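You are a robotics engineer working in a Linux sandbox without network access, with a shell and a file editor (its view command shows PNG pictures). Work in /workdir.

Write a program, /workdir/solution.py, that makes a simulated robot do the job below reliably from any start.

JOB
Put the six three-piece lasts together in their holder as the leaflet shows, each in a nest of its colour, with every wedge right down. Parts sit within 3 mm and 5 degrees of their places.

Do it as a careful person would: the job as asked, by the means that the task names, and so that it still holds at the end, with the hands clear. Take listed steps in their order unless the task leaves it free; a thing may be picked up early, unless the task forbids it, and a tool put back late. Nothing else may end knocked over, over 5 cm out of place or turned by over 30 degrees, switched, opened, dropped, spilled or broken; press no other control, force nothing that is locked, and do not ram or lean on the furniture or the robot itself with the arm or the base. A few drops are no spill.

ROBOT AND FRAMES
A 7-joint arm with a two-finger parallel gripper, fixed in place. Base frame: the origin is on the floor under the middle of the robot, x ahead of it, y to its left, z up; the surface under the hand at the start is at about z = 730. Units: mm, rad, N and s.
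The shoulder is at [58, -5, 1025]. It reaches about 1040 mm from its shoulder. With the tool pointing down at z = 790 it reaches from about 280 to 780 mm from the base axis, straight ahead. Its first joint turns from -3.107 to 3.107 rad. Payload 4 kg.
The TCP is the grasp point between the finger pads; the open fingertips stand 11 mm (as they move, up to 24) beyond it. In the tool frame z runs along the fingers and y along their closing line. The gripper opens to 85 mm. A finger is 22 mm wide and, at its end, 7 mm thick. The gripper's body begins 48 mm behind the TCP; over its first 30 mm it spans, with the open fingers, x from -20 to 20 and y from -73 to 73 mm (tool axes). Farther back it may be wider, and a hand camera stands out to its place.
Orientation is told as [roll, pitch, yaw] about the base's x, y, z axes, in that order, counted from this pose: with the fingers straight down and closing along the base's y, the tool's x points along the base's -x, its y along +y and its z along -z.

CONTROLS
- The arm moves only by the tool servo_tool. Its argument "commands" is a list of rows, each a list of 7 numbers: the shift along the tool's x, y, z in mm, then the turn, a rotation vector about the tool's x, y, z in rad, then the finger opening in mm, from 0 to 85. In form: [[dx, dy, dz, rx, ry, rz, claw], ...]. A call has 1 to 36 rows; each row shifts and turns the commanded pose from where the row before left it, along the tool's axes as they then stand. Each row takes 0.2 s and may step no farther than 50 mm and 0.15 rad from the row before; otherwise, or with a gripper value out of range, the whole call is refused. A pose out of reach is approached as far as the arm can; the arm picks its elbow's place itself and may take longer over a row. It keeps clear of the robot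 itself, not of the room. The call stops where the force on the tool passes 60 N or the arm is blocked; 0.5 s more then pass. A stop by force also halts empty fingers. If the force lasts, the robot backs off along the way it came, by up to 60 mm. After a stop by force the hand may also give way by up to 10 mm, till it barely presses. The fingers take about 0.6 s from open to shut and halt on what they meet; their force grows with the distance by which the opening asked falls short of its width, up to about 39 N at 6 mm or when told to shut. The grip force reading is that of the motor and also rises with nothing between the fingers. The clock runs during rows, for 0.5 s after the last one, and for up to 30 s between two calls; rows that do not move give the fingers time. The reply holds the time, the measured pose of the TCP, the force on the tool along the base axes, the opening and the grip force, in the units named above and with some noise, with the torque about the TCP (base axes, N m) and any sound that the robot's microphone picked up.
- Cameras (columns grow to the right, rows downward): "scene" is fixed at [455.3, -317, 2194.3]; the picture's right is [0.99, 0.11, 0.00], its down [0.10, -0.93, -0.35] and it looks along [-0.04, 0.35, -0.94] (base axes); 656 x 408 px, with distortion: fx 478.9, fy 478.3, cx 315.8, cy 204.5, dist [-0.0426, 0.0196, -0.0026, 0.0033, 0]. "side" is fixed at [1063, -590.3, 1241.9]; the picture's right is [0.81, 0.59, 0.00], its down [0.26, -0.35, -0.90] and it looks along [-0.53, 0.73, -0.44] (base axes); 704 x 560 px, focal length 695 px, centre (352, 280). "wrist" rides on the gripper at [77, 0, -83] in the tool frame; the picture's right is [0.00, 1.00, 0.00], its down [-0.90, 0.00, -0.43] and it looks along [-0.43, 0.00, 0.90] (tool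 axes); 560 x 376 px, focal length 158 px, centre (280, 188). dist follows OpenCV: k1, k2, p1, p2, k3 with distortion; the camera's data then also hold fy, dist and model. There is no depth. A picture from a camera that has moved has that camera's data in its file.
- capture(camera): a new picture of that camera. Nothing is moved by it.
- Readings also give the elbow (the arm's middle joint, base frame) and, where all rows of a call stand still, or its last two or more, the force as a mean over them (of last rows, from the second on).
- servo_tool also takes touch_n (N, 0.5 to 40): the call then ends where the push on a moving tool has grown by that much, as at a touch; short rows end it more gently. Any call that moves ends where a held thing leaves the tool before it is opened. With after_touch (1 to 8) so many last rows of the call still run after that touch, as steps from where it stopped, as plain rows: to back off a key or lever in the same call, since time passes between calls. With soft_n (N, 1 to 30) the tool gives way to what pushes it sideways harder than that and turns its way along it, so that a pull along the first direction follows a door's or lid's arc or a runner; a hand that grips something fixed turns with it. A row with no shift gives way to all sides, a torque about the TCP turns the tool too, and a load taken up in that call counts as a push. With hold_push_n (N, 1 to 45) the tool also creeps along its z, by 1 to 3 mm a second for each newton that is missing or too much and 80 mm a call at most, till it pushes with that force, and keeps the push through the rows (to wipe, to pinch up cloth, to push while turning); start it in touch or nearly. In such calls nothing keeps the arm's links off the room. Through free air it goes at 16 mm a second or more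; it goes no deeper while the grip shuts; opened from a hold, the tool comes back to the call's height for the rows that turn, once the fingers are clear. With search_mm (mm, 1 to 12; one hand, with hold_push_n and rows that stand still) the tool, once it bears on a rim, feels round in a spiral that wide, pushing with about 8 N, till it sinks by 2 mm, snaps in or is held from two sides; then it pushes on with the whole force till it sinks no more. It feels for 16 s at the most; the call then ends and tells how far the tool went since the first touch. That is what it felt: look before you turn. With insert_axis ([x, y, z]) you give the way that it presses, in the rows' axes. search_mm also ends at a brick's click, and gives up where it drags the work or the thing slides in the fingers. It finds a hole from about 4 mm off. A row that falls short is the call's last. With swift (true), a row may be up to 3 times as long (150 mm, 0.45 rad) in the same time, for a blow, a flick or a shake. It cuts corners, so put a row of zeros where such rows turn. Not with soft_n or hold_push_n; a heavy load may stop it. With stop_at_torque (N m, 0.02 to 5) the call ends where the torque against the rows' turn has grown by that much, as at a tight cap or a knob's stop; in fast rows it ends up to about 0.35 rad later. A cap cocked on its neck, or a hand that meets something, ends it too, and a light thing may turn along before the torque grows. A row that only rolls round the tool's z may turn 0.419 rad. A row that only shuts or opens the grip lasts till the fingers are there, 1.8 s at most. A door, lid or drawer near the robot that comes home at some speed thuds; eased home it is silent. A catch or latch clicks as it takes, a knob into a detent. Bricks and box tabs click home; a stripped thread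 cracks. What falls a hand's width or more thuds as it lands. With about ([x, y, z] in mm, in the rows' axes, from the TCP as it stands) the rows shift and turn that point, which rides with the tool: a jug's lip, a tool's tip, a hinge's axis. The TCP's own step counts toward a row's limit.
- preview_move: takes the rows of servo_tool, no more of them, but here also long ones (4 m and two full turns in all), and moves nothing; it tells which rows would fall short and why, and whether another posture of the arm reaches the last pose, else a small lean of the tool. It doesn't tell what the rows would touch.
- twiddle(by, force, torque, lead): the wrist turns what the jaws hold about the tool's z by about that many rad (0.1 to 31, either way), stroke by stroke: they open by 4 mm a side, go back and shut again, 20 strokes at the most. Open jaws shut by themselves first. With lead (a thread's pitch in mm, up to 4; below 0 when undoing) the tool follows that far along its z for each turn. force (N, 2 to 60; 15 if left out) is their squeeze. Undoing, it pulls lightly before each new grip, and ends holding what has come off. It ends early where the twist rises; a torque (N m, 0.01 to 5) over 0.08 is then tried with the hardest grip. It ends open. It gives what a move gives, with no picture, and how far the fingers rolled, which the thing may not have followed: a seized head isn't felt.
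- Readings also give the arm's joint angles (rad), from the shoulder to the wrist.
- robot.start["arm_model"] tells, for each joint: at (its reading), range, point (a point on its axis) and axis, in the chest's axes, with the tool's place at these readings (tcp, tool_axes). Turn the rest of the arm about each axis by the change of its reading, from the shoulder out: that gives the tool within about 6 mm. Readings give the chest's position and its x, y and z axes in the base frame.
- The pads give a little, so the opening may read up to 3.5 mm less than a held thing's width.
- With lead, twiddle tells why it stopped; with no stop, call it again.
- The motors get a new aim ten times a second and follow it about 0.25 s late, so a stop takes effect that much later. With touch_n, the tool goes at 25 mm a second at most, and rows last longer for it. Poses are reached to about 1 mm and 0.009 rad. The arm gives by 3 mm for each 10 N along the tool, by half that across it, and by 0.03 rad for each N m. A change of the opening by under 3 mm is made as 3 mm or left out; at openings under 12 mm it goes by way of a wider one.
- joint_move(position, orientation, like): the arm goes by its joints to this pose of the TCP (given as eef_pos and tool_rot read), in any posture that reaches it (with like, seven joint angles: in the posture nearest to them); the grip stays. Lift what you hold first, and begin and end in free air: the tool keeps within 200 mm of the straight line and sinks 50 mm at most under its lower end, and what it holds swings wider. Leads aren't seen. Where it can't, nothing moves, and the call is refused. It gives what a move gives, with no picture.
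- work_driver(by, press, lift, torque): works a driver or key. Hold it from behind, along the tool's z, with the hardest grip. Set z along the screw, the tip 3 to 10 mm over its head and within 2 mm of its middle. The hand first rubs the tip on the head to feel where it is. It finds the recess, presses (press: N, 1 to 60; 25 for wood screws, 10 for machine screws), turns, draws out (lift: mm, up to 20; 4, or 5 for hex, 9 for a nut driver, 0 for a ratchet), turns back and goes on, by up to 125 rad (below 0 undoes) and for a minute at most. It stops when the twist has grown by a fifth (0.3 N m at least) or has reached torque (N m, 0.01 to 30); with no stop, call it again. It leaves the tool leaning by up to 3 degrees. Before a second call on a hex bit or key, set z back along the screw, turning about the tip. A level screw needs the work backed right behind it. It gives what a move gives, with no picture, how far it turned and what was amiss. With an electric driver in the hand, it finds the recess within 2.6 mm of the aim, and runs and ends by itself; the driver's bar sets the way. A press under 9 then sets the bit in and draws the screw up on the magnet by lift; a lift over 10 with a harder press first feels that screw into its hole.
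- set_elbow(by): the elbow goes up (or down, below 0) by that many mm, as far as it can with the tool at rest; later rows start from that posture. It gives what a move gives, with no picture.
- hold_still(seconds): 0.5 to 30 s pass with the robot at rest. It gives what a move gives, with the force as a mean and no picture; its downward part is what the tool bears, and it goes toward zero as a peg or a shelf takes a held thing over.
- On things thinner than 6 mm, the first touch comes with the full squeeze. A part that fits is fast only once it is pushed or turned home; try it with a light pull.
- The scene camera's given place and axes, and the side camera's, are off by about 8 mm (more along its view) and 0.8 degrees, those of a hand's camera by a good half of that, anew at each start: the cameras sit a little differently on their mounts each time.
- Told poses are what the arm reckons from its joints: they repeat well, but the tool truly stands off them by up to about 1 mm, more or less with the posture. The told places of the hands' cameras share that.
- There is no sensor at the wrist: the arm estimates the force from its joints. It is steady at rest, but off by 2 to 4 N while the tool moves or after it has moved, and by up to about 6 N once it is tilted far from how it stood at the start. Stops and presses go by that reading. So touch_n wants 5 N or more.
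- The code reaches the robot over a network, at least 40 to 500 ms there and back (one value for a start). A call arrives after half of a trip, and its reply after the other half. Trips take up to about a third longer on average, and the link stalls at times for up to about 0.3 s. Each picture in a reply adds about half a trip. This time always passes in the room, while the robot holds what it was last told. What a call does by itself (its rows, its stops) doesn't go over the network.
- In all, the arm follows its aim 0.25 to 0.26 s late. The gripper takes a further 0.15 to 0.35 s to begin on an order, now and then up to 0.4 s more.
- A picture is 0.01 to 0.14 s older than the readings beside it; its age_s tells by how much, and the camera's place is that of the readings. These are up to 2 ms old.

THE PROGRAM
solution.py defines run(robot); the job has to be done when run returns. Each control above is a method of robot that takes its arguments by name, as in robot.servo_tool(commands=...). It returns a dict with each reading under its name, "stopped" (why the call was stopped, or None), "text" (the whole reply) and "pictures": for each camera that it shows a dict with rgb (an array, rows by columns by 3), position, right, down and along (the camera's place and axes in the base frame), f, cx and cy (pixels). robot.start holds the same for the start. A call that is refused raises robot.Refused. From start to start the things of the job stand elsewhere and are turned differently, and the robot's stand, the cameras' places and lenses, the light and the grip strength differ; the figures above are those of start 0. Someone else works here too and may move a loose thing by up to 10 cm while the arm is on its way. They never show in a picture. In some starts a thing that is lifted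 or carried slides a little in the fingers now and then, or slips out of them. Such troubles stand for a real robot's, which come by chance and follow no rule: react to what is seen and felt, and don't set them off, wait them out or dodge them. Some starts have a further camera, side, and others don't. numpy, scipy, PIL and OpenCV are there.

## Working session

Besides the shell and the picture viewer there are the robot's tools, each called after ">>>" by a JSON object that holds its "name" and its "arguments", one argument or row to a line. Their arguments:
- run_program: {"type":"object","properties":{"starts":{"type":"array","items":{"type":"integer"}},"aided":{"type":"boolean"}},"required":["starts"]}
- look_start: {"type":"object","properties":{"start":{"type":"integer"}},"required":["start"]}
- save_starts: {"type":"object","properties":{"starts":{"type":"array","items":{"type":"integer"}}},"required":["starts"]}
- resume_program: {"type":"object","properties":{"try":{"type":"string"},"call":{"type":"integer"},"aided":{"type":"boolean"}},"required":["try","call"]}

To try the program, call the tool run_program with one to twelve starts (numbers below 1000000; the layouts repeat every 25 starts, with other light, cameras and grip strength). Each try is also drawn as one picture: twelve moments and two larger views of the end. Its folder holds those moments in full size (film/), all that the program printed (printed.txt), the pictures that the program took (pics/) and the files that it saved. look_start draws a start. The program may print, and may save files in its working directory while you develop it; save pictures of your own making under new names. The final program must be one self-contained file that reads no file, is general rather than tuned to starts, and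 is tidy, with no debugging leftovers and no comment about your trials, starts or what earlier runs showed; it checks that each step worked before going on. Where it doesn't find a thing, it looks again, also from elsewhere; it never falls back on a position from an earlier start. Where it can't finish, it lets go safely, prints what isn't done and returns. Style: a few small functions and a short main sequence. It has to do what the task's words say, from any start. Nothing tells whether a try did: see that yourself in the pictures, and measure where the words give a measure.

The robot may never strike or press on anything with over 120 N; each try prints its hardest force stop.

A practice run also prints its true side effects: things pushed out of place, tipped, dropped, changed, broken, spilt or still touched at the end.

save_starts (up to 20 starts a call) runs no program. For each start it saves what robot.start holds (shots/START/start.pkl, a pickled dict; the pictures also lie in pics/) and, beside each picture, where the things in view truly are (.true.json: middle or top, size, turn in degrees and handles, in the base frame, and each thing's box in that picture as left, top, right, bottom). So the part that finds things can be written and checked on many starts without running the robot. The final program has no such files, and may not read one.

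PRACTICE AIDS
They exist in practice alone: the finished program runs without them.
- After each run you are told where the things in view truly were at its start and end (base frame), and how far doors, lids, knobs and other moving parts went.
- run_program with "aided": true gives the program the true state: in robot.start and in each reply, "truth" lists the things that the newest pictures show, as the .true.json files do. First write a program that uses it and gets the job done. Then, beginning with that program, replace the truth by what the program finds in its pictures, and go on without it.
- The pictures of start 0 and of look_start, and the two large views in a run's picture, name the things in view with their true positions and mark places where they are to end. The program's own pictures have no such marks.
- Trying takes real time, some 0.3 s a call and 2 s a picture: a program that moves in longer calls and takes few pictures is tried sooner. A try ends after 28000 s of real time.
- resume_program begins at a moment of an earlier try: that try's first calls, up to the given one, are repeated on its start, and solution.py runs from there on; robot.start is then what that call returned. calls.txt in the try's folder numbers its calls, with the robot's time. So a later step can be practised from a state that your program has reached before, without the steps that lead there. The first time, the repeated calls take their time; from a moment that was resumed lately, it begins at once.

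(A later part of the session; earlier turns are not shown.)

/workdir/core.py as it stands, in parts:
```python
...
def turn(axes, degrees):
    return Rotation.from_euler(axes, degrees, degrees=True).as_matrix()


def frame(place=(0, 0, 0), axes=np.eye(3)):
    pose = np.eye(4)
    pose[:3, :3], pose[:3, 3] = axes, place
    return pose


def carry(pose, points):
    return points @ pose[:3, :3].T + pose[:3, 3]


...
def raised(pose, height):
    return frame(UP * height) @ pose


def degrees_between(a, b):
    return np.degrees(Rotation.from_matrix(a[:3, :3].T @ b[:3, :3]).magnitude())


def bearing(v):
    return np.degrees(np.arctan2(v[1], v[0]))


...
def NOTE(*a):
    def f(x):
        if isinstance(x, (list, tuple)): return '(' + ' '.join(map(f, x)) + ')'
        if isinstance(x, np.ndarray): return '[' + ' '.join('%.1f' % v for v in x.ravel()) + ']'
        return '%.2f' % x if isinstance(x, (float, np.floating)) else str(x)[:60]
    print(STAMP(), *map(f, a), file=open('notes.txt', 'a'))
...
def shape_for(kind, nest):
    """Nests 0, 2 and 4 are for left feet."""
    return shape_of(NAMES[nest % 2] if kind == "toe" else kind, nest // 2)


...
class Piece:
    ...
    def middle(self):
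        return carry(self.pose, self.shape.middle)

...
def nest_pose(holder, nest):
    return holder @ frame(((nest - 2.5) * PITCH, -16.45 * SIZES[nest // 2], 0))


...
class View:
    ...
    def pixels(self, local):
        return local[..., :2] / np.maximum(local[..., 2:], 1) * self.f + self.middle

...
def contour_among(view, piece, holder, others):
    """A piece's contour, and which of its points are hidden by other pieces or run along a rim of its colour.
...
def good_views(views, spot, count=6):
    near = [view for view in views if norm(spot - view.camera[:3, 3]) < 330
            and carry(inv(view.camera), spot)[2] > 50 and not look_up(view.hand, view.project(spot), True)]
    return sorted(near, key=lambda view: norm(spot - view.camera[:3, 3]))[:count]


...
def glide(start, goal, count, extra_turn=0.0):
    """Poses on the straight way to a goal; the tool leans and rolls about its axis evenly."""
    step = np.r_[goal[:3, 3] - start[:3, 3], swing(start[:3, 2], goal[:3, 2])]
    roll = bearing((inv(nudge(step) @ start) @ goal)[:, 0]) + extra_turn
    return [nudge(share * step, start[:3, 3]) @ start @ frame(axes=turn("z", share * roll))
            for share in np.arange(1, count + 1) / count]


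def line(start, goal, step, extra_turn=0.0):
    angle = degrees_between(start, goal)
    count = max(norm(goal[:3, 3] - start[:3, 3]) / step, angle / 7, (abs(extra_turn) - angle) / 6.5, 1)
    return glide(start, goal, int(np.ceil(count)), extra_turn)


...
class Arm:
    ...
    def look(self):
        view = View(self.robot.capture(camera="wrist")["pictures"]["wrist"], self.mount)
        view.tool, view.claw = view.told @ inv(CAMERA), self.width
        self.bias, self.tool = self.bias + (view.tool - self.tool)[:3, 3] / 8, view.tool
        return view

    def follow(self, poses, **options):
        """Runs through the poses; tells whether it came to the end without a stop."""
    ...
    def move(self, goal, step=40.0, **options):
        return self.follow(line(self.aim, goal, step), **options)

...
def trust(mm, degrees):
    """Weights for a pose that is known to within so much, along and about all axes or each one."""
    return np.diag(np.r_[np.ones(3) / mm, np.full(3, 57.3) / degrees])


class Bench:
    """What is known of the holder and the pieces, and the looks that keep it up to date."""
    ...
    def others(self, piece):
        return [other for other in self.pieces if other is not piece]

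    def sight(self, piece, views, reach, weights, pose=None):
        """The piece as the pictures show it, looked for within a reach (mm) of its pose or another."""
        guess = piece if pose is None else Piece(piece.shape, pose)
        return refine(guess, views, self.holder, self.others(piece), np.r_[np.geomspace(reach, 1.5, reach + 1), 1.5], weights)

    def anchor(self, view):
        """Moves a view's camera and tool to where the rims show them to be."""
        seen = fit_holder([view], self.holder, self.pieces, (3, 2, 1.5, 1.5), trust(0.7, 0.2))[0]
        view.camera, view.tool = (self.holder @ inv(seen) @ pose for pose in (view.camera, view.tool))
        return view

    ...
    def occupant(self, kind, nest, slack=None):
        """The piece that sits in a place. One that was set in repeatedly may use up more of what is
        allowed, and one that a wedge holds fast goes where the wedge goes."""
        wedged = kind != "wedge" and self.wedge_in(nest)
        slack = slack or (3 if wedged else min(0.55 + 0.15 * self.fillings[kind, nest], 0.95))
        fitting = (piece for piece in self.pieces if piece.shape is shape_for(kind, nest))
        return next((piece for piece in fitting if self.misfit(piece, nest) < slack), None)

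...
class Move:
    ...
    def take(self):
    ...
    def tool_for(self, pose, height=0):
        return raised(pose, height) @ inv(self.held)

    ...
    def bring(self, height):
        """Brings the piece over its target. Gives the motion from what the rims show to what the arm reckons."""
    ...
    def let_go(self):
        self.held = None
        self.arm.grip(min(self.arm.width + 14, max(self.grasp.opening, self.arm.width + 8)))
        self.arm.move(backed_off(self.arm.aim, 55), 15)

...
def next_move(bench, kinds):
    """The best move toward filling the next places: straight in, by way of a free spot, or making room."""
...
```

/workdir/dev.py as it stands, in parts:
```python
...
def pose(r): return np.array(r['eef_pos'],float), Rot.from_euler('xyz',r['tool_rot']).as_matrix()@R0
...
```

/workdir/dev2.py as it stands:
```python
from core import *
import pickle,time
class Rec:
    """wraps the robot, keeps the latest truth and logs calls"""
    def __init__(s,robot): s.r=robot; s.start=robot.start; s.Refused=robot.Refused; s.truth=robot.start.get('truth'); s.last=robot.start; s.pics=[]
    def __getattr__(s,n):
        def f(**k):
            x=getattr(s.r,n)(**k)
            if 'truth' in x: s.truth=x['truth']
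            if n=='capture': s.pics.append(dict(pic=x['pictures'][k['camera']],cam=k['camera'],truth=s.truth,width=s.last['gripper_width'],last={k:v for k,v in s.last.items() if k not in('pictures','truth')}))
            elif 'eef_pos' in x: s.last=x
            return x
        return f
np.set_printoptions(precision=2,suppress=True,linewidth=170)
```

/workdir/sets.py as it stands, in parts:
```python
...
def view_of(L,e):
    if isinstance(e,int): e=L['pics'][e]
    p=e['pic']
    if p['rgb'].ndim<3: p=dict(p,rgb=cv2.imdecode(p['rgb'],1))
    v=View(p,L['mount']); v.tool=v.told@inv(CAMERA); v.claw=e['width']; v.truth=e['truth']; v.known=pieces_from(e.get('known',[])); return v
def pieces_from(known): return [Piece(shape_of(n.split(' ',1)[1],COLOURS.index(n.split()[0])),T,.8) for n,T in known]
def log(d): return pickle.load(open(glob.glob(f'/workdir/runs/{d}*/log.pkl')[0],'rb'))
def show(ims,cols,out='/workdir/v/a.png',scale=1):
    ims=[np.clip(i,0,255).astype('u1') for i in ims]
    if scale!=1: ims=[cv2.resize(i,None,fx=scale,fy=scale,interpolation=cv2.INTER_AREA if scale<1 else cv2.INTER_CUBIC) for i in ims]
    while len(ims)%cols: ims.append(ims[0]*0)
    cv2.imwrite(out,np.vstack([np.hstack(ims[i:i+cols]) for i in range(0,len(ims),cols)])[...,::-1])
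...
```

View /workdir/runs/014_start5/film.png

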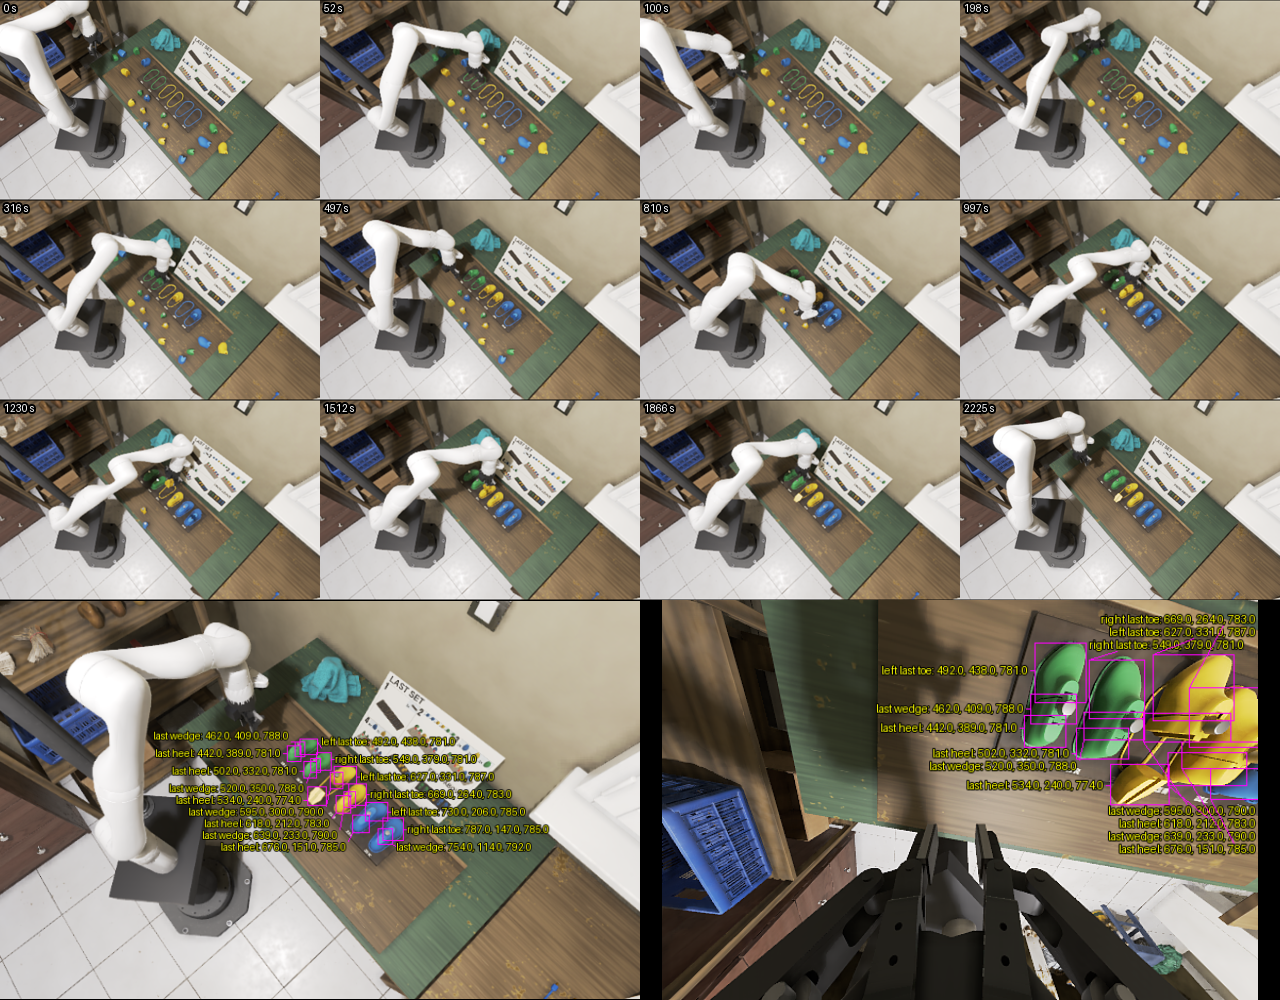

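```bash
cd /workdir && cat > solution.py <<'E'
import sys; sys.path.insert(0,'/workdir')
from sets import *
def run(robot):
    robot=Rec(robot); arm=Arm(robot); bench=Bench(arm)
    d,k=('014_start10',153) if robot.start['time']<800 else ('014_start5',181)
    L=log(d); bench.holder=L['holder']; arm.mount=L['mount']; bench.pieces=pieces_from(L['pics'][k+1]['known']); bench.fillings.update(product(KINDS,range(6)))
    def tr(T):
        return [(t['name'][-5:],carry(inv(T),np.array(t['centre'])),t['yaw']-bearing(T[:,0]),t['tilt']) for t in robot.truth if norm(np.array(t['centre'])[:2]-T[:2,3])<60]
    for it in range(2):
        m=next_move(bench,KINDS); m.take(); top=HEIGHT*SIZES[m.piece.shape.colour]
        toe,heel=(bench.occupant(k,m.nest) for k in KINDS[:2])
        home = glide(toe.pose, heel.pose, 2)[0]
        target=m.bring(top+14)@frame((*home[:2, 3], m.target[2, 3]), turn("z", bearing(home[:, 0])))
        arm.move(m.tool_for(target,top+4),6); print(m.piece.shape.name,m.nest); NOTE(m.piece.shape.name,m.nest,tr(m.target))
        for h in [top-6,top-10,top-12,top-14,top-16,top-19,top-22,top-25,25,20,15,10,5,0,-5,-10,-15]:
            goal=m.tool_for(target,h); arm.follow(line(arm.aim,goal,2)+[goal]*3)
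            NOTE(h,(inv(target)@arm.tool@m.held)[:3,3],arm.force,arm.width,robot.last['text'][-80:] if 'sound' in robot.last['text'] or 'click' in robot.last['text'] else '')
            if h in (top-10,top-16,top-25,15,-15): arm.look(); NOTE(tr(m.target))
            if arm.force[2]>35: break
        arm.aim=arm.tool; m.let_go(); arm.look(); NOTE(tr(m.target)); m.piece.pose=m.target
E
```

```text
(no output)
```

>>> {"name": "resume_program", "arguments": {
  "try": "014_start10",
  "call": 436,
  "aided": true
}}

```text
start 10: the program ran to its end; ended at 779 s after 74 calls; force stops 0; side effects: none; picture: runs/015_start10/film.png
truly, at the start (base frame, mm): left last toe middle [44.0, 529.0, 756.0], turned 134.0 degrees; last heel middle [835.0, -54.0, 756.0], turned 130.0 degrees; last wedge middle [495.0, 184.0, 772.0], turned -45.0 degrees; right last toe middle [793.0, -146.0, 756.0], turned -73.0 degrees; last heel middle [165.0, 491.0, 765.0], turned 1.0 degrees; last wedge middle [304.0, 345.0, 772.0], turned 19.0 degrees; left last toe middle [916.0, 12.0, 758.0], turned 139.0 degrees; last heel middle [221.0, 387.0, 767.0], turned 177.0 degrees; last wedge middle [368.0, 219.0, 774.0], turned -50.0 degrees; right last toe middle [247.0, 658.0, 767.0], turned 75.0 degrees; last heel middle [738.0, -196.0, 748.0], turned 54.0 degrees; last wedge middle [517.0, 111.0, 774.0], turned -45.0 degrees; left last toe middle [620.0, -35.0, 769.0], turned 113.0 degrees; last heel middle [201.0, 581.0, 769.0], turned 47.0 degrees; last wedge middle [424.0, 163.0, 776.0], turned -41.0 degrees; right last toe middle [265.0, 525.0, 769.0], turned -158.0 degrees
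truly, at the end (base frame, mm): left last toe middle [421.0, 509.0, 781.0], turned -46.0 degrees; last heel middle [433.0, 404.0, 781.0], turned -44.0 degrees; last wedge middle [391.0, 481.0, 788.0], turned -46.0 degrees; right last toe middle [479.0, 451.0, 781.0], turned -45.0 degrees; last heel middle [372.0, 463.0, 781.0], turned -46.0 degrees; last wedge middle [451.0, 422.0, 788.0], turned -44.0 degrees; left last toe middle [539.0, 390.0, 783.0], turned -45.0 degrees; last heel middle [488.0, 342.0, 783.0], turned -45.0 degrees; last wedge middle [368.0, 219.0, 774.0], turned -50.0 degrees; right last toe middle [596.0, 335.0, 783.0], turned -45.0 degrees; last heel middle [547.0, 283.0, 783.0], turned -46.0 degrees; last wedge middle [517.0, 111.0, 774.0], turned -45.0 degrees; left last toe middle [659.0, 276.0, 785.0], turned -45.0 degrees; last heel middle [605.0, 222.0, 785.0], turned -44.0 degrees; last wedge middle [626.0, 244.0, 792.0], turned -44.0 degrees; right last toe middle [717.0, 219.0, 785.0], turned -45.0 degrees
green wedge 0
green wedge 1
```

```bash
cd /workdir && cat runs/015_start10/notes.txt | cut -c1-220
```

```text
 pre 0.61 [0.0 0.1 -0.1] 0.15 False
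 grip 14.80 13.81 [-1.2 1.2 0.0]
 hold 0.80 [-0.8 -0.4 0.2] [0.1 -0.9 -0.0] 14.80
 hold 0.75 [0.2 -0.1 0.5] [0.4 1.7 -0.1] 14.80
 hold 0.77 [-0.3 0.0 0.3] [0.0 0.0 -0.1] 14.80
 anchor [0.3 -0.6 0.1] 0.07
 green wedge 0 ((t toe [-1.2 40.0 25.4] 0.10 0) (wedge [-1.8 1.1 90.4] -0.90 0) ( heel [-1.8 -25.7 25.4] -0.90 0))
 45.30 [-0.5 -1.1 45.4] [-0.6 0.0 -0.6] 14.80 
 41.30 [-0.3 -0.6 41.4] [-0.3 -0.4 0.4] 14.80 
 ((t toe [-1.2 40.0 25.4] 0.10 0) (wedge [-1.8 1.1 75.4] -0.90 0) ( heel [-1.8 -25.7 25.4] -0.90 0))
 39.30 [-0.4 -0.5 40.0] [-1.1 -0.6 -0.5] 14.80 
 37.30 [-0.4 -0.2 37.7] [-0.6 0.4 -1.1] 14.80 
 35.30 [-0.4 -0.1 37.7] [-1.2 -0.5 2.2] 14.80 
 ((t toe [-1.2 40.0 25.4] 0.10 0) (wedge [-1.8 1.1 72.4] -0.90 0) ( heel [-1.8 -25.7 25.4] -0.90 0))
 32.30 [-0.5 0.2 37.0] [-1.9 -0.7 7.4] 14.80 
 29.30 [-0.7 0.7 34.4] [-1.5 -0.7 8.0] 14.80 
 26.30 [-0.7 0.6 31.8] [-1.8 -0.4 8.1] 14.80 
 ((t toe [-1.2 40.0 25.4] 0.10 0) (wedge [-2.6 1.8 66.4] -0.90 1) ( heel [-1.8 -25.7 25.4] -0.90 0))
 25 [-0.8 1.0 30.1] [-0.9 -1.7 6.7] 14.80 
 20 [-0.4 2.2 23.6] [0.6 -0.3 5.3] 14.80 
 15 [-0.3 1.4 20.0] [-1.4 -1.5 8.6] 14.80 
 ((t toe [-1.2 41.4 25.4] -0.90 0) (wedge [-1.9 2.5 54.4] -0.90 1) ( heel [-1.8 -24.3 25.4] 0.10 0))
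 10 [-0.2 1.1 15.1] [-0.3 -0.5 8.9] 14.80 
 5 [-0.2 1.0 7.3] [0.4 -0.1 3.8] 14.80 
 0 [-0.6 1.1 1.6] [0.3 1.3 3.0] 14.80 
 -5 [-0.5 0.3 -1.9] [-0.3 0.0 7.2] 14.80 
 -10 [-0.6 0.3 -1.9] [-1.8 -1.4 14.5] 14.80 
 -15 [-0.8 0.6 -2.0] [-3.4 -4.9 22.5] 14.80 
 ((t toe [-0.5 42.1 25.4] -0.90 0) (wedge [-1.8 1.1 32.4] -0.90 1) ( heel [-2.5 -25.0 25.4] -0.90 1))
 stop None [-0.0 -1.3 -14.9] 0.64 [-1.4 1.1 -2.0] [1.1 0.8 0.3 1.2 -0.3 1.2 -0.0]
 ((t toe [-1.2 41.4 25.4] -0.90 0) (wedge [-2.6 0.4 32.4] -0.90 0) ( heel [-3.2 -25.7 25.4] -0.90 0))
 pre 0.66 [0.4 -0.7 0.3] 0.25 False
 grip 14.80 13.81 [-0.9 0.5 0.8]
 hold 0.74 [-1.0 -0.1 0.4] [0.0 -0.6 0.5] 14.80
 hold 0.75 [0.1 -0.0 0.7] [0.2 0.9 -0.0] 14.80
 hold 0.76 [-0.2 -0.0 0.4] [0.1 0.1 0.1] 14.80
 anchor [0.3 0.0 0.3] 0.02
 green wedge 1 (( heel [-0.8 -26.3 25.4] 0.10 0) (t toe [-2.3 38.7 25.4] 0.10 0) (wedge [-1.6 1.3 90.4] 0.10 0))
 45.30 [-0.0 -0.2 44.9] [-0.2 0.2 -0.5] 14.80 
 41.30 [-0.2 -0.0 41.7] [0.0 1.0 -0.1] 14.80 
 (( heel [-0.8 -26.3 25.4] 0.10 0) (t toe [-3.0 39.5 25.4] 0.10 0) (wedge [-1.6 1.3 76.4] 0.10 0))
 39.30 [0.4 0.2 39.8] [0.0 0.4 -0.9] 14.80 
 37.30 [-0.1 -0.5 37.2] [0.3 0.2 -1.3] 14.80 
 35.30 [0.3 0.5 35.3] [1.2 0.2 -1.3] 14.80 
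 (( heel [-0.8 -26.3 25.4] 0.10 0) (t toe [-2.3 40.2 25.4] 0.10 0) (wedge [-0.9 2.0 70.4] 0.10 0))
 32.30 [-0.9 0.0 32.5] [-0.4 0.7 -1.0] 14.80 
 29.30 [-0.6 0.2 29.3] [-0.6 0.3 -1.1] 14.80 
 26.30 [0.4 0.1 28.0] [-1.5 -0.5 2.9] 14.80 
 (( heel [-1.5 -25.6 25.4] 0.10 0) (t toe [-2.3 40.2 25.4] 0.10 0) (wedge [-1.6 1.3 62.4] 0.10 1))
 25 [0.3 0.2 28.0] [-1.8 -1.2 4.4] 14.80 
 20 [0.2 1.0 23.1] [-0.8 0.7 5.4] 14.80 
 15 [0.1 0.8 17.9] [-0.2 1.0 5.3] 14.80 
 (( heel [-1.5 -24.2 25.4] 0.10 0) (t toe [-2.3 41.6 25.4] 0.10 0) (wedge [-0.9 2.0 52.4] 0.10 0))
 10 [0.1 0.6 12.9] [0.1 0.3 5.6] 14.80 
 5 [0.4 0.9 7.7] [-0.7 0.6 4.3] 14.80 
 0 [0.3 0.9 3.3] [0.5 -0.5 5.5] 14.80 
 -5 [0.7 0.8 -2.0] [0.2 0.6 6.9] 14.80 
 -10 [0.2 0.7 -2.5] [-1.3 -1.0 13.0] 14.80 
 -15 [0.2 0.7 -2.5] [-3.2 -3.3 21.2] 14.80 
 (( heel [-1.5 -24.2 25.4] 0.10 0) (t toe [-1.6 42.3 25.4] 0.10 1) (wedge [-0.9 2.0 32.4] 0.10 0))
 stop None [-0.6 -0.8 -13.3] 0.70 [0.3 0.1 -1.8] [1.0 0.8 0.3 1.3 -0.2 1.1 0.1]
 (( heel [-1.5 -24.2 25.4] 1.10 0) (t toe [-2.3 41.6 25.4] 0.10 0) (wedge [-1.6 1.3 32.4] 1.10 0))
```

```bash
cd /workdir && export OMP_NUM_THREADS=1 OPENBLAS_NUM_THREADS=1 && cat > t_seat.py <<'E'
from sets import *
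L=log(sys.argv[1]) if len(sys.argv)>1 else None
E
cat > t_seat.py <<'E'
import sys
from sets import *
L=log('014_start5'); b=Bench(None); b.holder=L['holder']
for k in [182,186,190,194,207,211,238,253,260,287,299,312,344,355,366,399,432]:
    b.pieces=pieces_from(L['pics'][k]['known']); out=[]
    for n in range(6):
        for p in b.pieces:
            loc=inv(nest_pose(b.holder,n))@p.pose
            if p.shape.kind=='wedge' and norm(loc[:2,3])<15:
                out.append(f"{n}:{loc[:3,3].round(1)} {min(degrees_between(loc,np.eye(4)),degrees_between(loc,ABOUT_FACE)):.1f}")
    print(k,*out)
E
python3 t_seat.py
```

```text
182 0:[0.1 0.2 0. ] 0.2 1:[ 0.7  0.7 -0. ] 0.2 3:[ 0.2  1.1 -0. ] 0.3 4:[ 1.6  1.3 -0. ] 0.1
186 0:[0.1 0.2 0. ] 0.2 1:[ 0.7  0.7 -0. ] 0.2 3:[ 0.2  1.1 -0. ] 0.3 4:[ 1.6  1.3 -0. ] 0.1
190 0:[0.1 0.2 0. ] 0.2 1:[ 0.7  0.7 -0. ] 0.2 3:[ 0.2  1.1 -0. ] 0.3 4:[ 1.6  1.3 -0. ] 0.1
194 0:[-1.8 -2.1  0.1] 1.7 1:[-0.2 -0.3  0.5] 0.9 3:[0.3 0.7 1.1] 1.1 4:[ 1.6  1.3 -0. ] 0.1
207 0:[-1.8 -2.1  0.1] 1.7 1:[-0.2 -0.3  0.5] 0.9 3:[0.3 0.7 1.1] 1.1 4:[ 1.6  1.3 -0. ] 0.1
211 0:[-2.3 -2.1 -0.3] 1.8 1:[-1.1  0.3  0.1] 2.7 3:[0.5 0.8 1.1] 1.1 4:[ 1.6  1.3 -0. ] 0.1
238 0:[-0.7 -1.9  0.6] 1.4 1:[-1.8  2.2  0.3] 3.6 3:[-0.9  1.   0.3] 2.0 4:[1.3 2.  0.1] 2.1
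253 0:[-0.7 -1.9  0.6] 1.4 1:[-1.8  2.2  0.3] 3.6 3:[-0.9  1.   0.3] 2.0 4:[1.3 2.  0.1] 2.1
260 0:[-0.7 -1.9  0.6] 1.4 1:[-0.2  0.6 -0. ] 0.4 3:[-0.9  1.   0.3] 2.0 4:[1.3 2.  0.1] 2.1 5:[ 0.3 -0.4  0. ] 0.1
287 0:[-1.1 -1.   1.1] 1.8 1:[-1.   0.1  0.4] 1.5 3:[-1.9  2.2  0. ] 2.6 4:[-1.7  2.1 -0.1] 4.0 5:[-0.4 -0.6  0.3] 1.9
299 0:[-2.2 -1.1  0.6] 2.0 1:[-1.4  1.1  0.6] 2.5 3:[0.2 0.9 1.2] 1.7 4:[-1.7  2.1 -0.1] 4.0 5:[-0.4 -0.6  0.3] 1.9
312 0:[-2.2 -1.1  0.6] 2.0 1:[-1.4  1.1  0.6] 2.5 3:[0.2 0.9 1.2] 1.7 4:[-1.7  2.1 -0.1] 4.0 5:[-0.4 -0.6  0.3] 1.9
344 0:[-2.9 -1.5 -0.3] 2.4 1:[-1.6  2.5  0.3] 3.6 3:[0.  1.6 1.5] 0.6 4:[-1.7  2.1 -0.1] 4.0 5:[-0.4 -0.6  0.3] 1.9
355 0:[-1.8 -1.4 -0.6] 1.4 1:[-2.9  0.7 -0.3] 3.8 3:[0.2 2.8 1.3] 1.1 4:[1.9 0.7 0.5] 1.0 5:[-0.4 -0.6  0.3] 1.9
366 0:[-1.8 -1.4  0. ] 2.1 1:[-2.5 -0.6  0.1] 3.6 3:[0.3 2.3 1.3] 0.7 4:[2.2 1.1 0.4] 0.7 5:[-0.4 -0.6  0.3] 1.9
399 0:[-1.2 -1.8 -0.1] 1.2 1:[-2.9 -2.4 -0.1] 4.5 2:[ 2.9 14.6  0.8] 1.9 3:[0.7 2.1 1.2] 1.1 4:[2.  1.4 1.1] 1.7 5:[-0.4 -0.6  0.3] 1.9
432 0:[-1.  -1.7 -0.4] 1.1 1:[-2.6 -2.5 -0.2] 3.0 3:[0.4 2.4 1.1] 1.5 4:[2.1 1.4 0.4] 1.3 5:[-0.4 -0.6  0.3] 1.9
```

```bash
cd /workdir && export OMP_NUM_THREADS=1 OPENBLAS_NUM_THREADS=1 && cat > t_seat.py <<'E'
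import sys
from sets import *
L=log(sys.argv[1]); b=Bench(None); b.holder=L['holder']
for k in map(int,sys.argv[2:]):
    b.pieces=pieces_from(L['pics'][k]['known']); print(k)
    for kind in KINDS:
      out=[]
      for n in range(6):
        for p in b.pieces:
            loc=inv(nest_pose(b.holder,n))@p.pose
            if p.shape.kind==kind and norm(loc[:2,3])<15:
                out.append(f"{n}:{(carry(loc,p.shape.middle)-p.shape.middle).round(1)} {min(degrees_between(loc,np.eye(4)),degrees_between(loc,ABOUT_FACE)):.1f}")
      print('  ',kind,*out)
E
python3 t_seat.py 014_start10 154 193 -1; python3 t_seat.py 014_start5 182 238 287 -1; sed -n '197,260p' runs/014_start10/notes.txt | cut -c1-200
```

```text
154
   toe 0:[-0.9  0.1 -0.6] 0.9 1:[-0.4 -0.8 -0.6] 0.4 2:[ 0.8 -1.6 -0.1] 0.2 3:[-1.1 -0.1  0.1] 0.2 4:[-0.   0.3 -0.8] 0.4 5:[ 0.  -0.1 -0.9] 0.5
   heel 0:[-0.8  0.7 -0.7] 1.1 1:[ 0.2 -0.2 -0.7] 0.4 2:[-0.1 -0.1 -0.1] 1.0 3:[ 0.2 -0.4  0.2] 1.8 4:[ 0.4 -0.3 -0.2] 0.3 5:[ 0.1  0.5 -1. ] 1.2
   wedge 4:[ 0.3  1.4 -0. ] 0.2 5:[ 0.   1.5 -0. ] 0.2
193
   toe 2:[ 0.7 -1.2 -0. ] 0.5 3:[-1.2  0.  -0.2] 0.3 4:[-0.4  1.6 -1. ] 0.8 5:[-0.4  2.4 -1.2] 0.7
   heel 0:[-0.7 -0.2  0.1] 0.5 2:[31.5 -0.7 -2.2] 104.8 3:[ 1.6  0.  -0. ] 3.9 4:[ 1.4 -0.1  0. ] 2.0 5:[ 0.6 -0.1 -1.2] 1.5
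   wedge 4:[ 0.5  1.4 -1.2] 1.1 5:[-0.3  2.1 -1.4] 2.1
-1
   toe 0:[0.6 0.1 0.2] 2.2 2:[ 0.8 -1.4  0.2] 0.7 3:[-0.9 -0.1 -0.2] 0.2 4:[-0.3  1.5 -0.7] 0.9 5:[-0.6  2.3 -1.1] 0.7
   heel 0:[-0.6 -0.2  0.6] 0.3 2:[31.9 -0.9 -2.3] 105.1 3:[1.7 0.2 1.1] 4.8 4:[ 1.2 -0.1 -0.3] 3.1 5:[ 0.9 -0.5 -1.2] 0.9
   wedge 5:[-0.1  1.2 -1.3] 1.6
182
   toe 0:[-0.2 -0.5  0.2] 1.2 1:[0.8 0.7 0.7] 1.2 2:[ 0.3 -0.8  0.7] 0.6 3:[-0.1  0.1  1. ] 1.2 4:[1.9 0.3 0.1] 1.2 5:[ 0.7 -0.3  0.7] 1.0
   heel 0:[-0.7  0.6  0.5] 1.0 1:[0.1 0.3 0.5] 1.3 2:[1.1 1.6 0.8] 0.9 3:[0.7 0.1 1.1] 0.8 4:[0.7 0.7 0.5] 0.7 5:[ 0.9 -0.5  0.1] 0.8
   wedge 0:[0.1 0.2 0. ] 0.2 1:[ 0.7  0.7 -0. ] 0.2 3:[ 0.2  1.2 -0. ] 0.3 4:[ 1.6  1.3 -0. ] 0.1
238
   toe 0:[0.7 1.3 1.2] 0.8 1:[0.9 1.8 0.8] 1.8 3:[0.5 1.6 0.7] 2.1 4:[1.4 1.9 0.4] 0.9 5:[-0.1 -0.3  0. ] 0.2
   heel 0:[-0.4 -2.   0.9] 0.8 1:[-0.4  0.4  0.8] 1.8 3:[ 0.1 -0.4  0.8] 2.0 4:[ 1.7 -0.3  0.4] 0.3 5:[ 0.2 -0.5  0.1] 0.4
   wedge 0:[-0.4 -1.4  0.6] 1.4 1:[-1.   1.4  0.2] 3.6 3:[-0.5  1.   0.3] 2.0 4:[1.5 1.4 0.1] 2.1
287
   toe 0:[1.4 1.7 1. ] 2.6 1:[0.7 0.8 1.1] 1.7 2:[ 0.3 -1.1  0.9] 1.2 3:[1.  1.6 0.5] 1.2 4:[1.6 1.5 0.7] 1.3 5:[0.9 0.6 0.6] 0.8
   heel 0:[-0.2 -2.5  0.9] 0.5 1:[-0.3 -0.9  1.1] 0.4 2:[0.4 1.2 1.4] 1.4 3:[ 0.1 -0.9  0.7] 1.5 4:[ 1.8 -0.1  0.7] 0.4 5:[-0.3 -1.6  0.9] 0.4
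   wedge 0:[-0.5 -1.2  1.1] 1.8 1:[-0.8 -0.4  0.4] 1.5 3:[-0.9  1.6 -0. ] 2.6 4:[-0.4  1.4 -0.1] 4.0 5:[-0.1 -0.8  0.3] 1.9
-1
   toe 0:[-0.1  1.2 -0.4] 1.2 1:[-0.2  0.4 -0. ] 1.2 3:[-0.2  2.7  1.2] 0.6 4:[1.6 1.5 0.7] 1.3 5:[0.9 0.6 0.6] 0.8
   heel 0:[-1.  -2.3 -0.7] 0.4 1:[-0.3 -0.7  0.1] 1.0 3:[0.3 0.6 1. ] 1.7 4:[2.1 0.8 1.2] 2.3 5:[-0.3 -1.6  0.9] 0.4
   wedge 0:[-0.8 -1.1 -0.4] 0.9 1:[-1.8 -1.7 -0.2] 3.6 3:[0.2 2.6 0.7] 1.3 4:[1.7 1.1 0.7] 0.9 5:[-0.1 -0.8  0.3] 1.9
193|818 new 16 ((green right toe 0.68 [505.3 434.6 777.3] -0.75) (yellow heel 0.79 [512.6 319.3 777.4] -0.25))
193|818 >> green left toe nest 0 [524.5 210.0 765.9] lean 13.20 10.00 [392.5 478.9]
194|831 pre 0.83 [-0.0 0.1 -0.1] 0.04 False
194|836 grip 47.60 47.94 [0.1 0.3 0.1]
195|837 hold 0.76 [-0.4 -0.2 -0.1] [-0.2 1.1 -1.0] 47.60
196|840 hold 0.73 [-0.9 0.1 0.4] [-0.4 -2.2 -0.6] 47.60
197|843 hold 0.66 [0.3 0.0 0.0] [-0.6 0.7 -1.0] 47.60
197|843 anchor [0.1 -0.2 -0.7] 0.08
197|846 low -3 [-0.3 -0.2 0.2] 0.34 False [-0.5 -0.4 4.1]
198|850 conf 0.82 [-0.2 0.8 -0.0] 0.19
198|850 >> green right toe nest None [505.3 434.6 777.3] lean 10.75 1.46 [268.2 601.3]
199|858 pre 0.64 [-0.3 0.1 0.2] 0.08 False
199|864 grip 66.40 66.32 [1.7 0.0 2.2]
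200|865 hold 0.79 [-0.7 -0.1 0.8] [-0.7 -0.8 -1.3] 66.40
201|870 hold 0.84 [0.0 0.1 -0.2] [-0.2 -0.0 -0.5] 66.40
202|873 hold 0.81 [0.1 -0.0 -0.1] [-0.2 0.1 -0.0] 66.40
202|873 anchor [-0.4 -0.1 -0.2] 0.07
202|877 low -3 [1.0 0.5 -0.1] 0.33 False [0.3 2.3 2.5]
203|879 conf 0.22 [0.6 -0.4 -0.1] 1.86
207|888 lost green right toe 0.38 [281.1 582.7 759.9]
207|888 new 17 ((green right toe 0.72 [282.3 586.7 760.0] -0.60))
207|888 >> green heel nest None [445.7 369.0 773.9] lean 4.55 17.85 [662.9 -69.2]
208|898 pre 0.73 [-0.1 -0.4 -0.1] 0.20 False
208|903 grip 39.20 38.57 [1.1 -0.8 0.4]
209|904 hold 0.84 [-0.1 -0.3 0.7] [-1.8 -0.2 -0.2] 39.20
210|911 hold 0.90 [-0.5 0.2 0.5] [-0.4 -0.3 -0.2] 39.20
211|914 hold 0.88 [0.2 0.0 -0.0] [-0.1 0.0 -0.0] 39.20
211|914 anchor [0.0 -0.0 0.0] 0.00
211|917 low -3 [0.7 -1.3 -1.1] 0.33 False [0.2 0.1 3.6]
212|920 conf 0.73 [0.2 0.3 -2.7] 0.75
239|980 lost green wedge 0.37 [493.1 180.2 765.5]
239|980 new 17 ((green wedge 0.65 [495.3 181.5 764.9] 1.00))
243|995 lost blue heel 0.41 [665.1 162.4 780.3]
243|995 new 16 ((blue heel 0.41 [665.4 162.5 781.0] 1.00))
243|995 seek 5 0.62 [684.8 183.6 783.4]
301|1134 lost blue heel 0.39 [606.9 221.3 781.1]
301|1134 new 16 ((blue heel 0.42 [607.3 220.1 780.5] 1.00))
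```

```bash
cd /workdir && export OMP_NUM_THREADS=1 OPENBLAS_NUM_THREADS=1 && cat > t1.py <<'E'
from sets import *
L=log('014_start10'); b=Bench(None); b.holder=L['holder']
vs=[view_of(L,k) for k in range(239,243)]; b.pieces=vs[0].known
p=[p for p in b.pieces if p.shape.name=='blue heel' and norm(p.middle[:2]-[665,162])<10][0]
print([ (q.shape.name,q.middle) for q in b.pieces if norm(q.middle-p.middle)<70])
ims=[]
for v in vs:
    b.anchor(v)
    s=b.sight(p,[v],2,trust(.1,.1)); print(s.match,s.fit.found,s.fit.shown,s.fit.whole)
    (l,nr,o,w),h=contour_among(v,p,b.holder,b.others(p))
    uv=v.pixels(l); c=(uv.min(0)+uv.max(0))/2; n=420; sc=n/(np.ptp(uv,axis=0).max()+40)
    im=cv2.warpAffine(255*(v.rgb/255)**.75,np.array([[sc,0,n/2-sc*c[0]],[0,sc,n/2-sc*c[1]]]),(n,n),flags=cv2.INTER_CUBIC)
    for u,oo,hh in zip(uv,o,h): cv2.circle(im,tuple(np.round((u-c)*sc+n/2).astype(int).tolist()),2,(90,90,90) if hh else (255,0,0) if oo else (255,255,0),-1)
    ims.append(im)
show(ims,4)
E
python3 t1.py
```

```text
[('blue right toe', array([712.34, 212.86, 774.07])), ('blue heel', array([665.12, 162.41, 780.27]))]
0.3922144136151791 [36.76 43.43] [149.19  82.99] 325.88190269949416
0.4073816845559173 [56.5  78.33] [204.86 159.19] 418.03556749186976
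0.49747190900533217 [28.47 57.45] [88.33 99.93] 282.57597552001477
0.2322231000343444 [35.68  9.7 ] [128.17  54.51] 248.3224466590994
```

View /workdir/v/a.png

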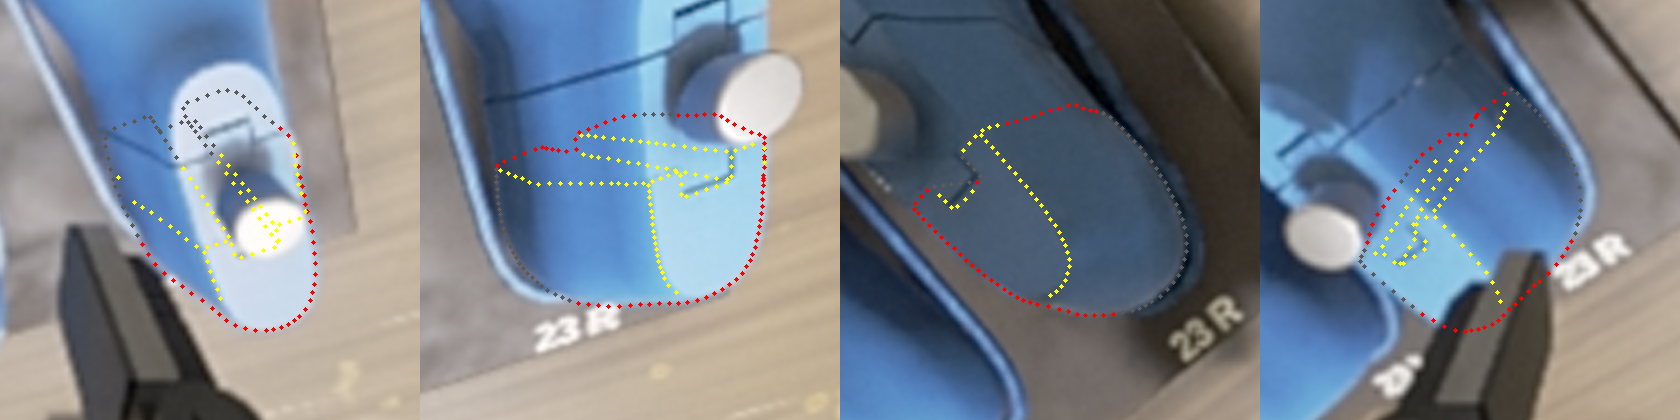

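```bash
cd /workdir && export OMP_NUM_THREADS=1 OPENBLAS_NUM_THREADS=1
cat > t2.py <<'E'
from sets import *
import time
for d,ks,nests,empty in (('014_start10',range(212,239),(4,5),(2,3)),('014_start5',range(260,287),(0,1,3,4,5),(2,))):
    L=log(d); b=Bench(None); b.holder=L['holder']
    vs=[view_of(L,k) for k in ks]
    b.pieces=[Piece(shape_for(k,n),nest_pose(b.holder,n)) for k in KINDS for n in nests]+[Piece(shape_for(k,n),nest_pose(b.holder,n)) for k in KINDS[:2] for n in empty]
    for v in vs: b.anchor(v)
    for n in nests+empty:
        out=[]; place=nest_pose(b.holder,n)
        for kind in KINDS:
            p=b.occupant(kind,n)
            if p is None: continue
            s=b.sight(p,good_views(vs,p.middle),4,trust(3,3)); out.append(f"{kind} {s.match:.2f} {(s.middle-p.middle)@place[:3,:3]} {degrees_between(s.pose,p.pose):.1f}")
        print(d,n,*out)
        w=b.occupant('wedge',n); sh=shape_for('wedge',n)
        if w: b.pieces.remove(w)
        t=time.time(); showing=good_views(vs,carry(place,UP*50))
        r=[b.sight(Piece(sh,raised(place,h)),showing,4,trust((1,1,5),1)) for h in range(0,50,7)]
        print('     ',[f"{s.match:.2f}@{s.pose[2,3]-place[2,3]:.1f}" for s in r],round(time.time()-t,1))
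        if w: b.pieces.append(w)
E
python3 t2.py
```

```text
014_start10 4 toe 0.75 [-0.4   1.57 -0.82] 0.6 heel 0.75 [ 1.28 -0.1  -0.08] 2.0 wedge 0.56 [-0.84  0.31 -1.21] 1.9
      ['0.56@-1.3', '0.22@7.3', '0.20@14.4', '0.20@21.6', '0.19@27.8', '0.18@33.9', '0.18@41.9', '0.17@49.4'] 0.8
014_start10 5 toe 0.77 [-0.68  2.27 -1.02] 0.7 heel 0.74 [ 0.86 -0.49 -1.12] 0.8 wedge 0.56 [-0.18  1.43 -1.16] 1.3
      ['0.57@-1.1', '0.26@7.5', '0.15@14.0', '0.14@21.1', '0.15@26.3', '0.14@35.1', '0.12@41.9', '0.11@48.2'] 0.6
014_start10 2 toe 0.75 [ 0.77 -1.6   0.33] 0.9 heel 0.15 [-0.37  0.79 -0.52] 3.2
      ['0.28@-0.5', '0.20@7.0', '0.20@12.9', '0.20@20.2', '0.19@27.2', '0.18@34.5', '0.19@41.4', '0.19@49.4'] 0.8
014_start10 3 toe 0.73 [-0.86 -0.11 -0.29] 0.3 heel 0.62 [1.61 0.11 1.21] 4.8
      ['0.23@-0.1', '0.23@6.7', '0.19@13.8', '0.21@20.8', '0.18@28.9', '0.15@34.7', '0.13@41.5', '0.14@51.0'] 0.8
014_start5 0 toe 0.55 [1.16 1.89 0.82] 1.6 heel 0.53 [ 0.14 -0.62  0.37] 3.1 wedge 0.52 [-0.53 -1.09  0.75] 1.2
      ['0.51@0.5', '0.30@8.1', '0.22@12.4', '0.23@19.9', '0.19@27.1', '0.17@33.9', '0.16@41.4', '0.16@48.5'] 0.8
014_start5 1 toe 0.65 [0.76 0.58 0.9 ] 1.8 heel 0.59 [-0.3  -1.02  0.99] 0.5 wedge 0.55 [-0.77 -1.13  0.3 ] 0.6
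      ['0.55@0.3', '0.37@8.4', '0.30@11.5', '0.23@19.7', '0.23@27.1', '0.22@34.6', '0.21@42.9', '0.19@48.9'] 0.8
014_start5 3 toe 0.69 [0.79 1.55 0.38] 0.8 heel 0.78 [ 0.01 -0.93  0.66] 1.5 wedge 0.65 [-1.12  1.76 -0.11] 3.1
      ['0.61@0.0', '0.36@6.7', '0.28@14.0', '0.28@20.0', '0.24@28.2', '0.21@34.7', '0.18@41.7', '0.18@49.5'] 1.0
014_start5 4 toe 0.75 [1.4  1.58 0.58] 1.0 heel 0.85 [ 1.81 -0.12  0.55] 0.2 wedge 0.65 [-0.65  0.28 -0.2 ] 3.1
      ['0.65@-0.2', '0.24@6.2', '0.21@14.1', '0.22@21.6', '0.20@27.8', '0.19@34.2', '0.19@41.2', '0.18@48.2'] 0.9
014_start5 5 toe 0.79 [0.82 0.61 0.61] 0.6 heel 0.74 [-0.27 -1.7   0.86] 0.5 wedge 0.64 [-0.23 -0.63  0.22] 2.3
      ['0.61@0.2', '0.29@7.9', '0.21@12.4', '0.22@19.2', '0.20@26.9', '0.20@34.9', '0.18@41.9', '0.16@48.8'] 0.6
014_start5 2 toe 0.73 [ 0.2  -1.05  0.8 ] 1.1 heel 0.63 [0.29 1.16 1.33] 1.5
      ['0.31@-0.4', '0.24@5.6', '0.24@12.5', '0.25@20.9', '0.23@27.8', '0.21@34.4', '0.21@42.3', '0.19@49.1'] 0.8
```

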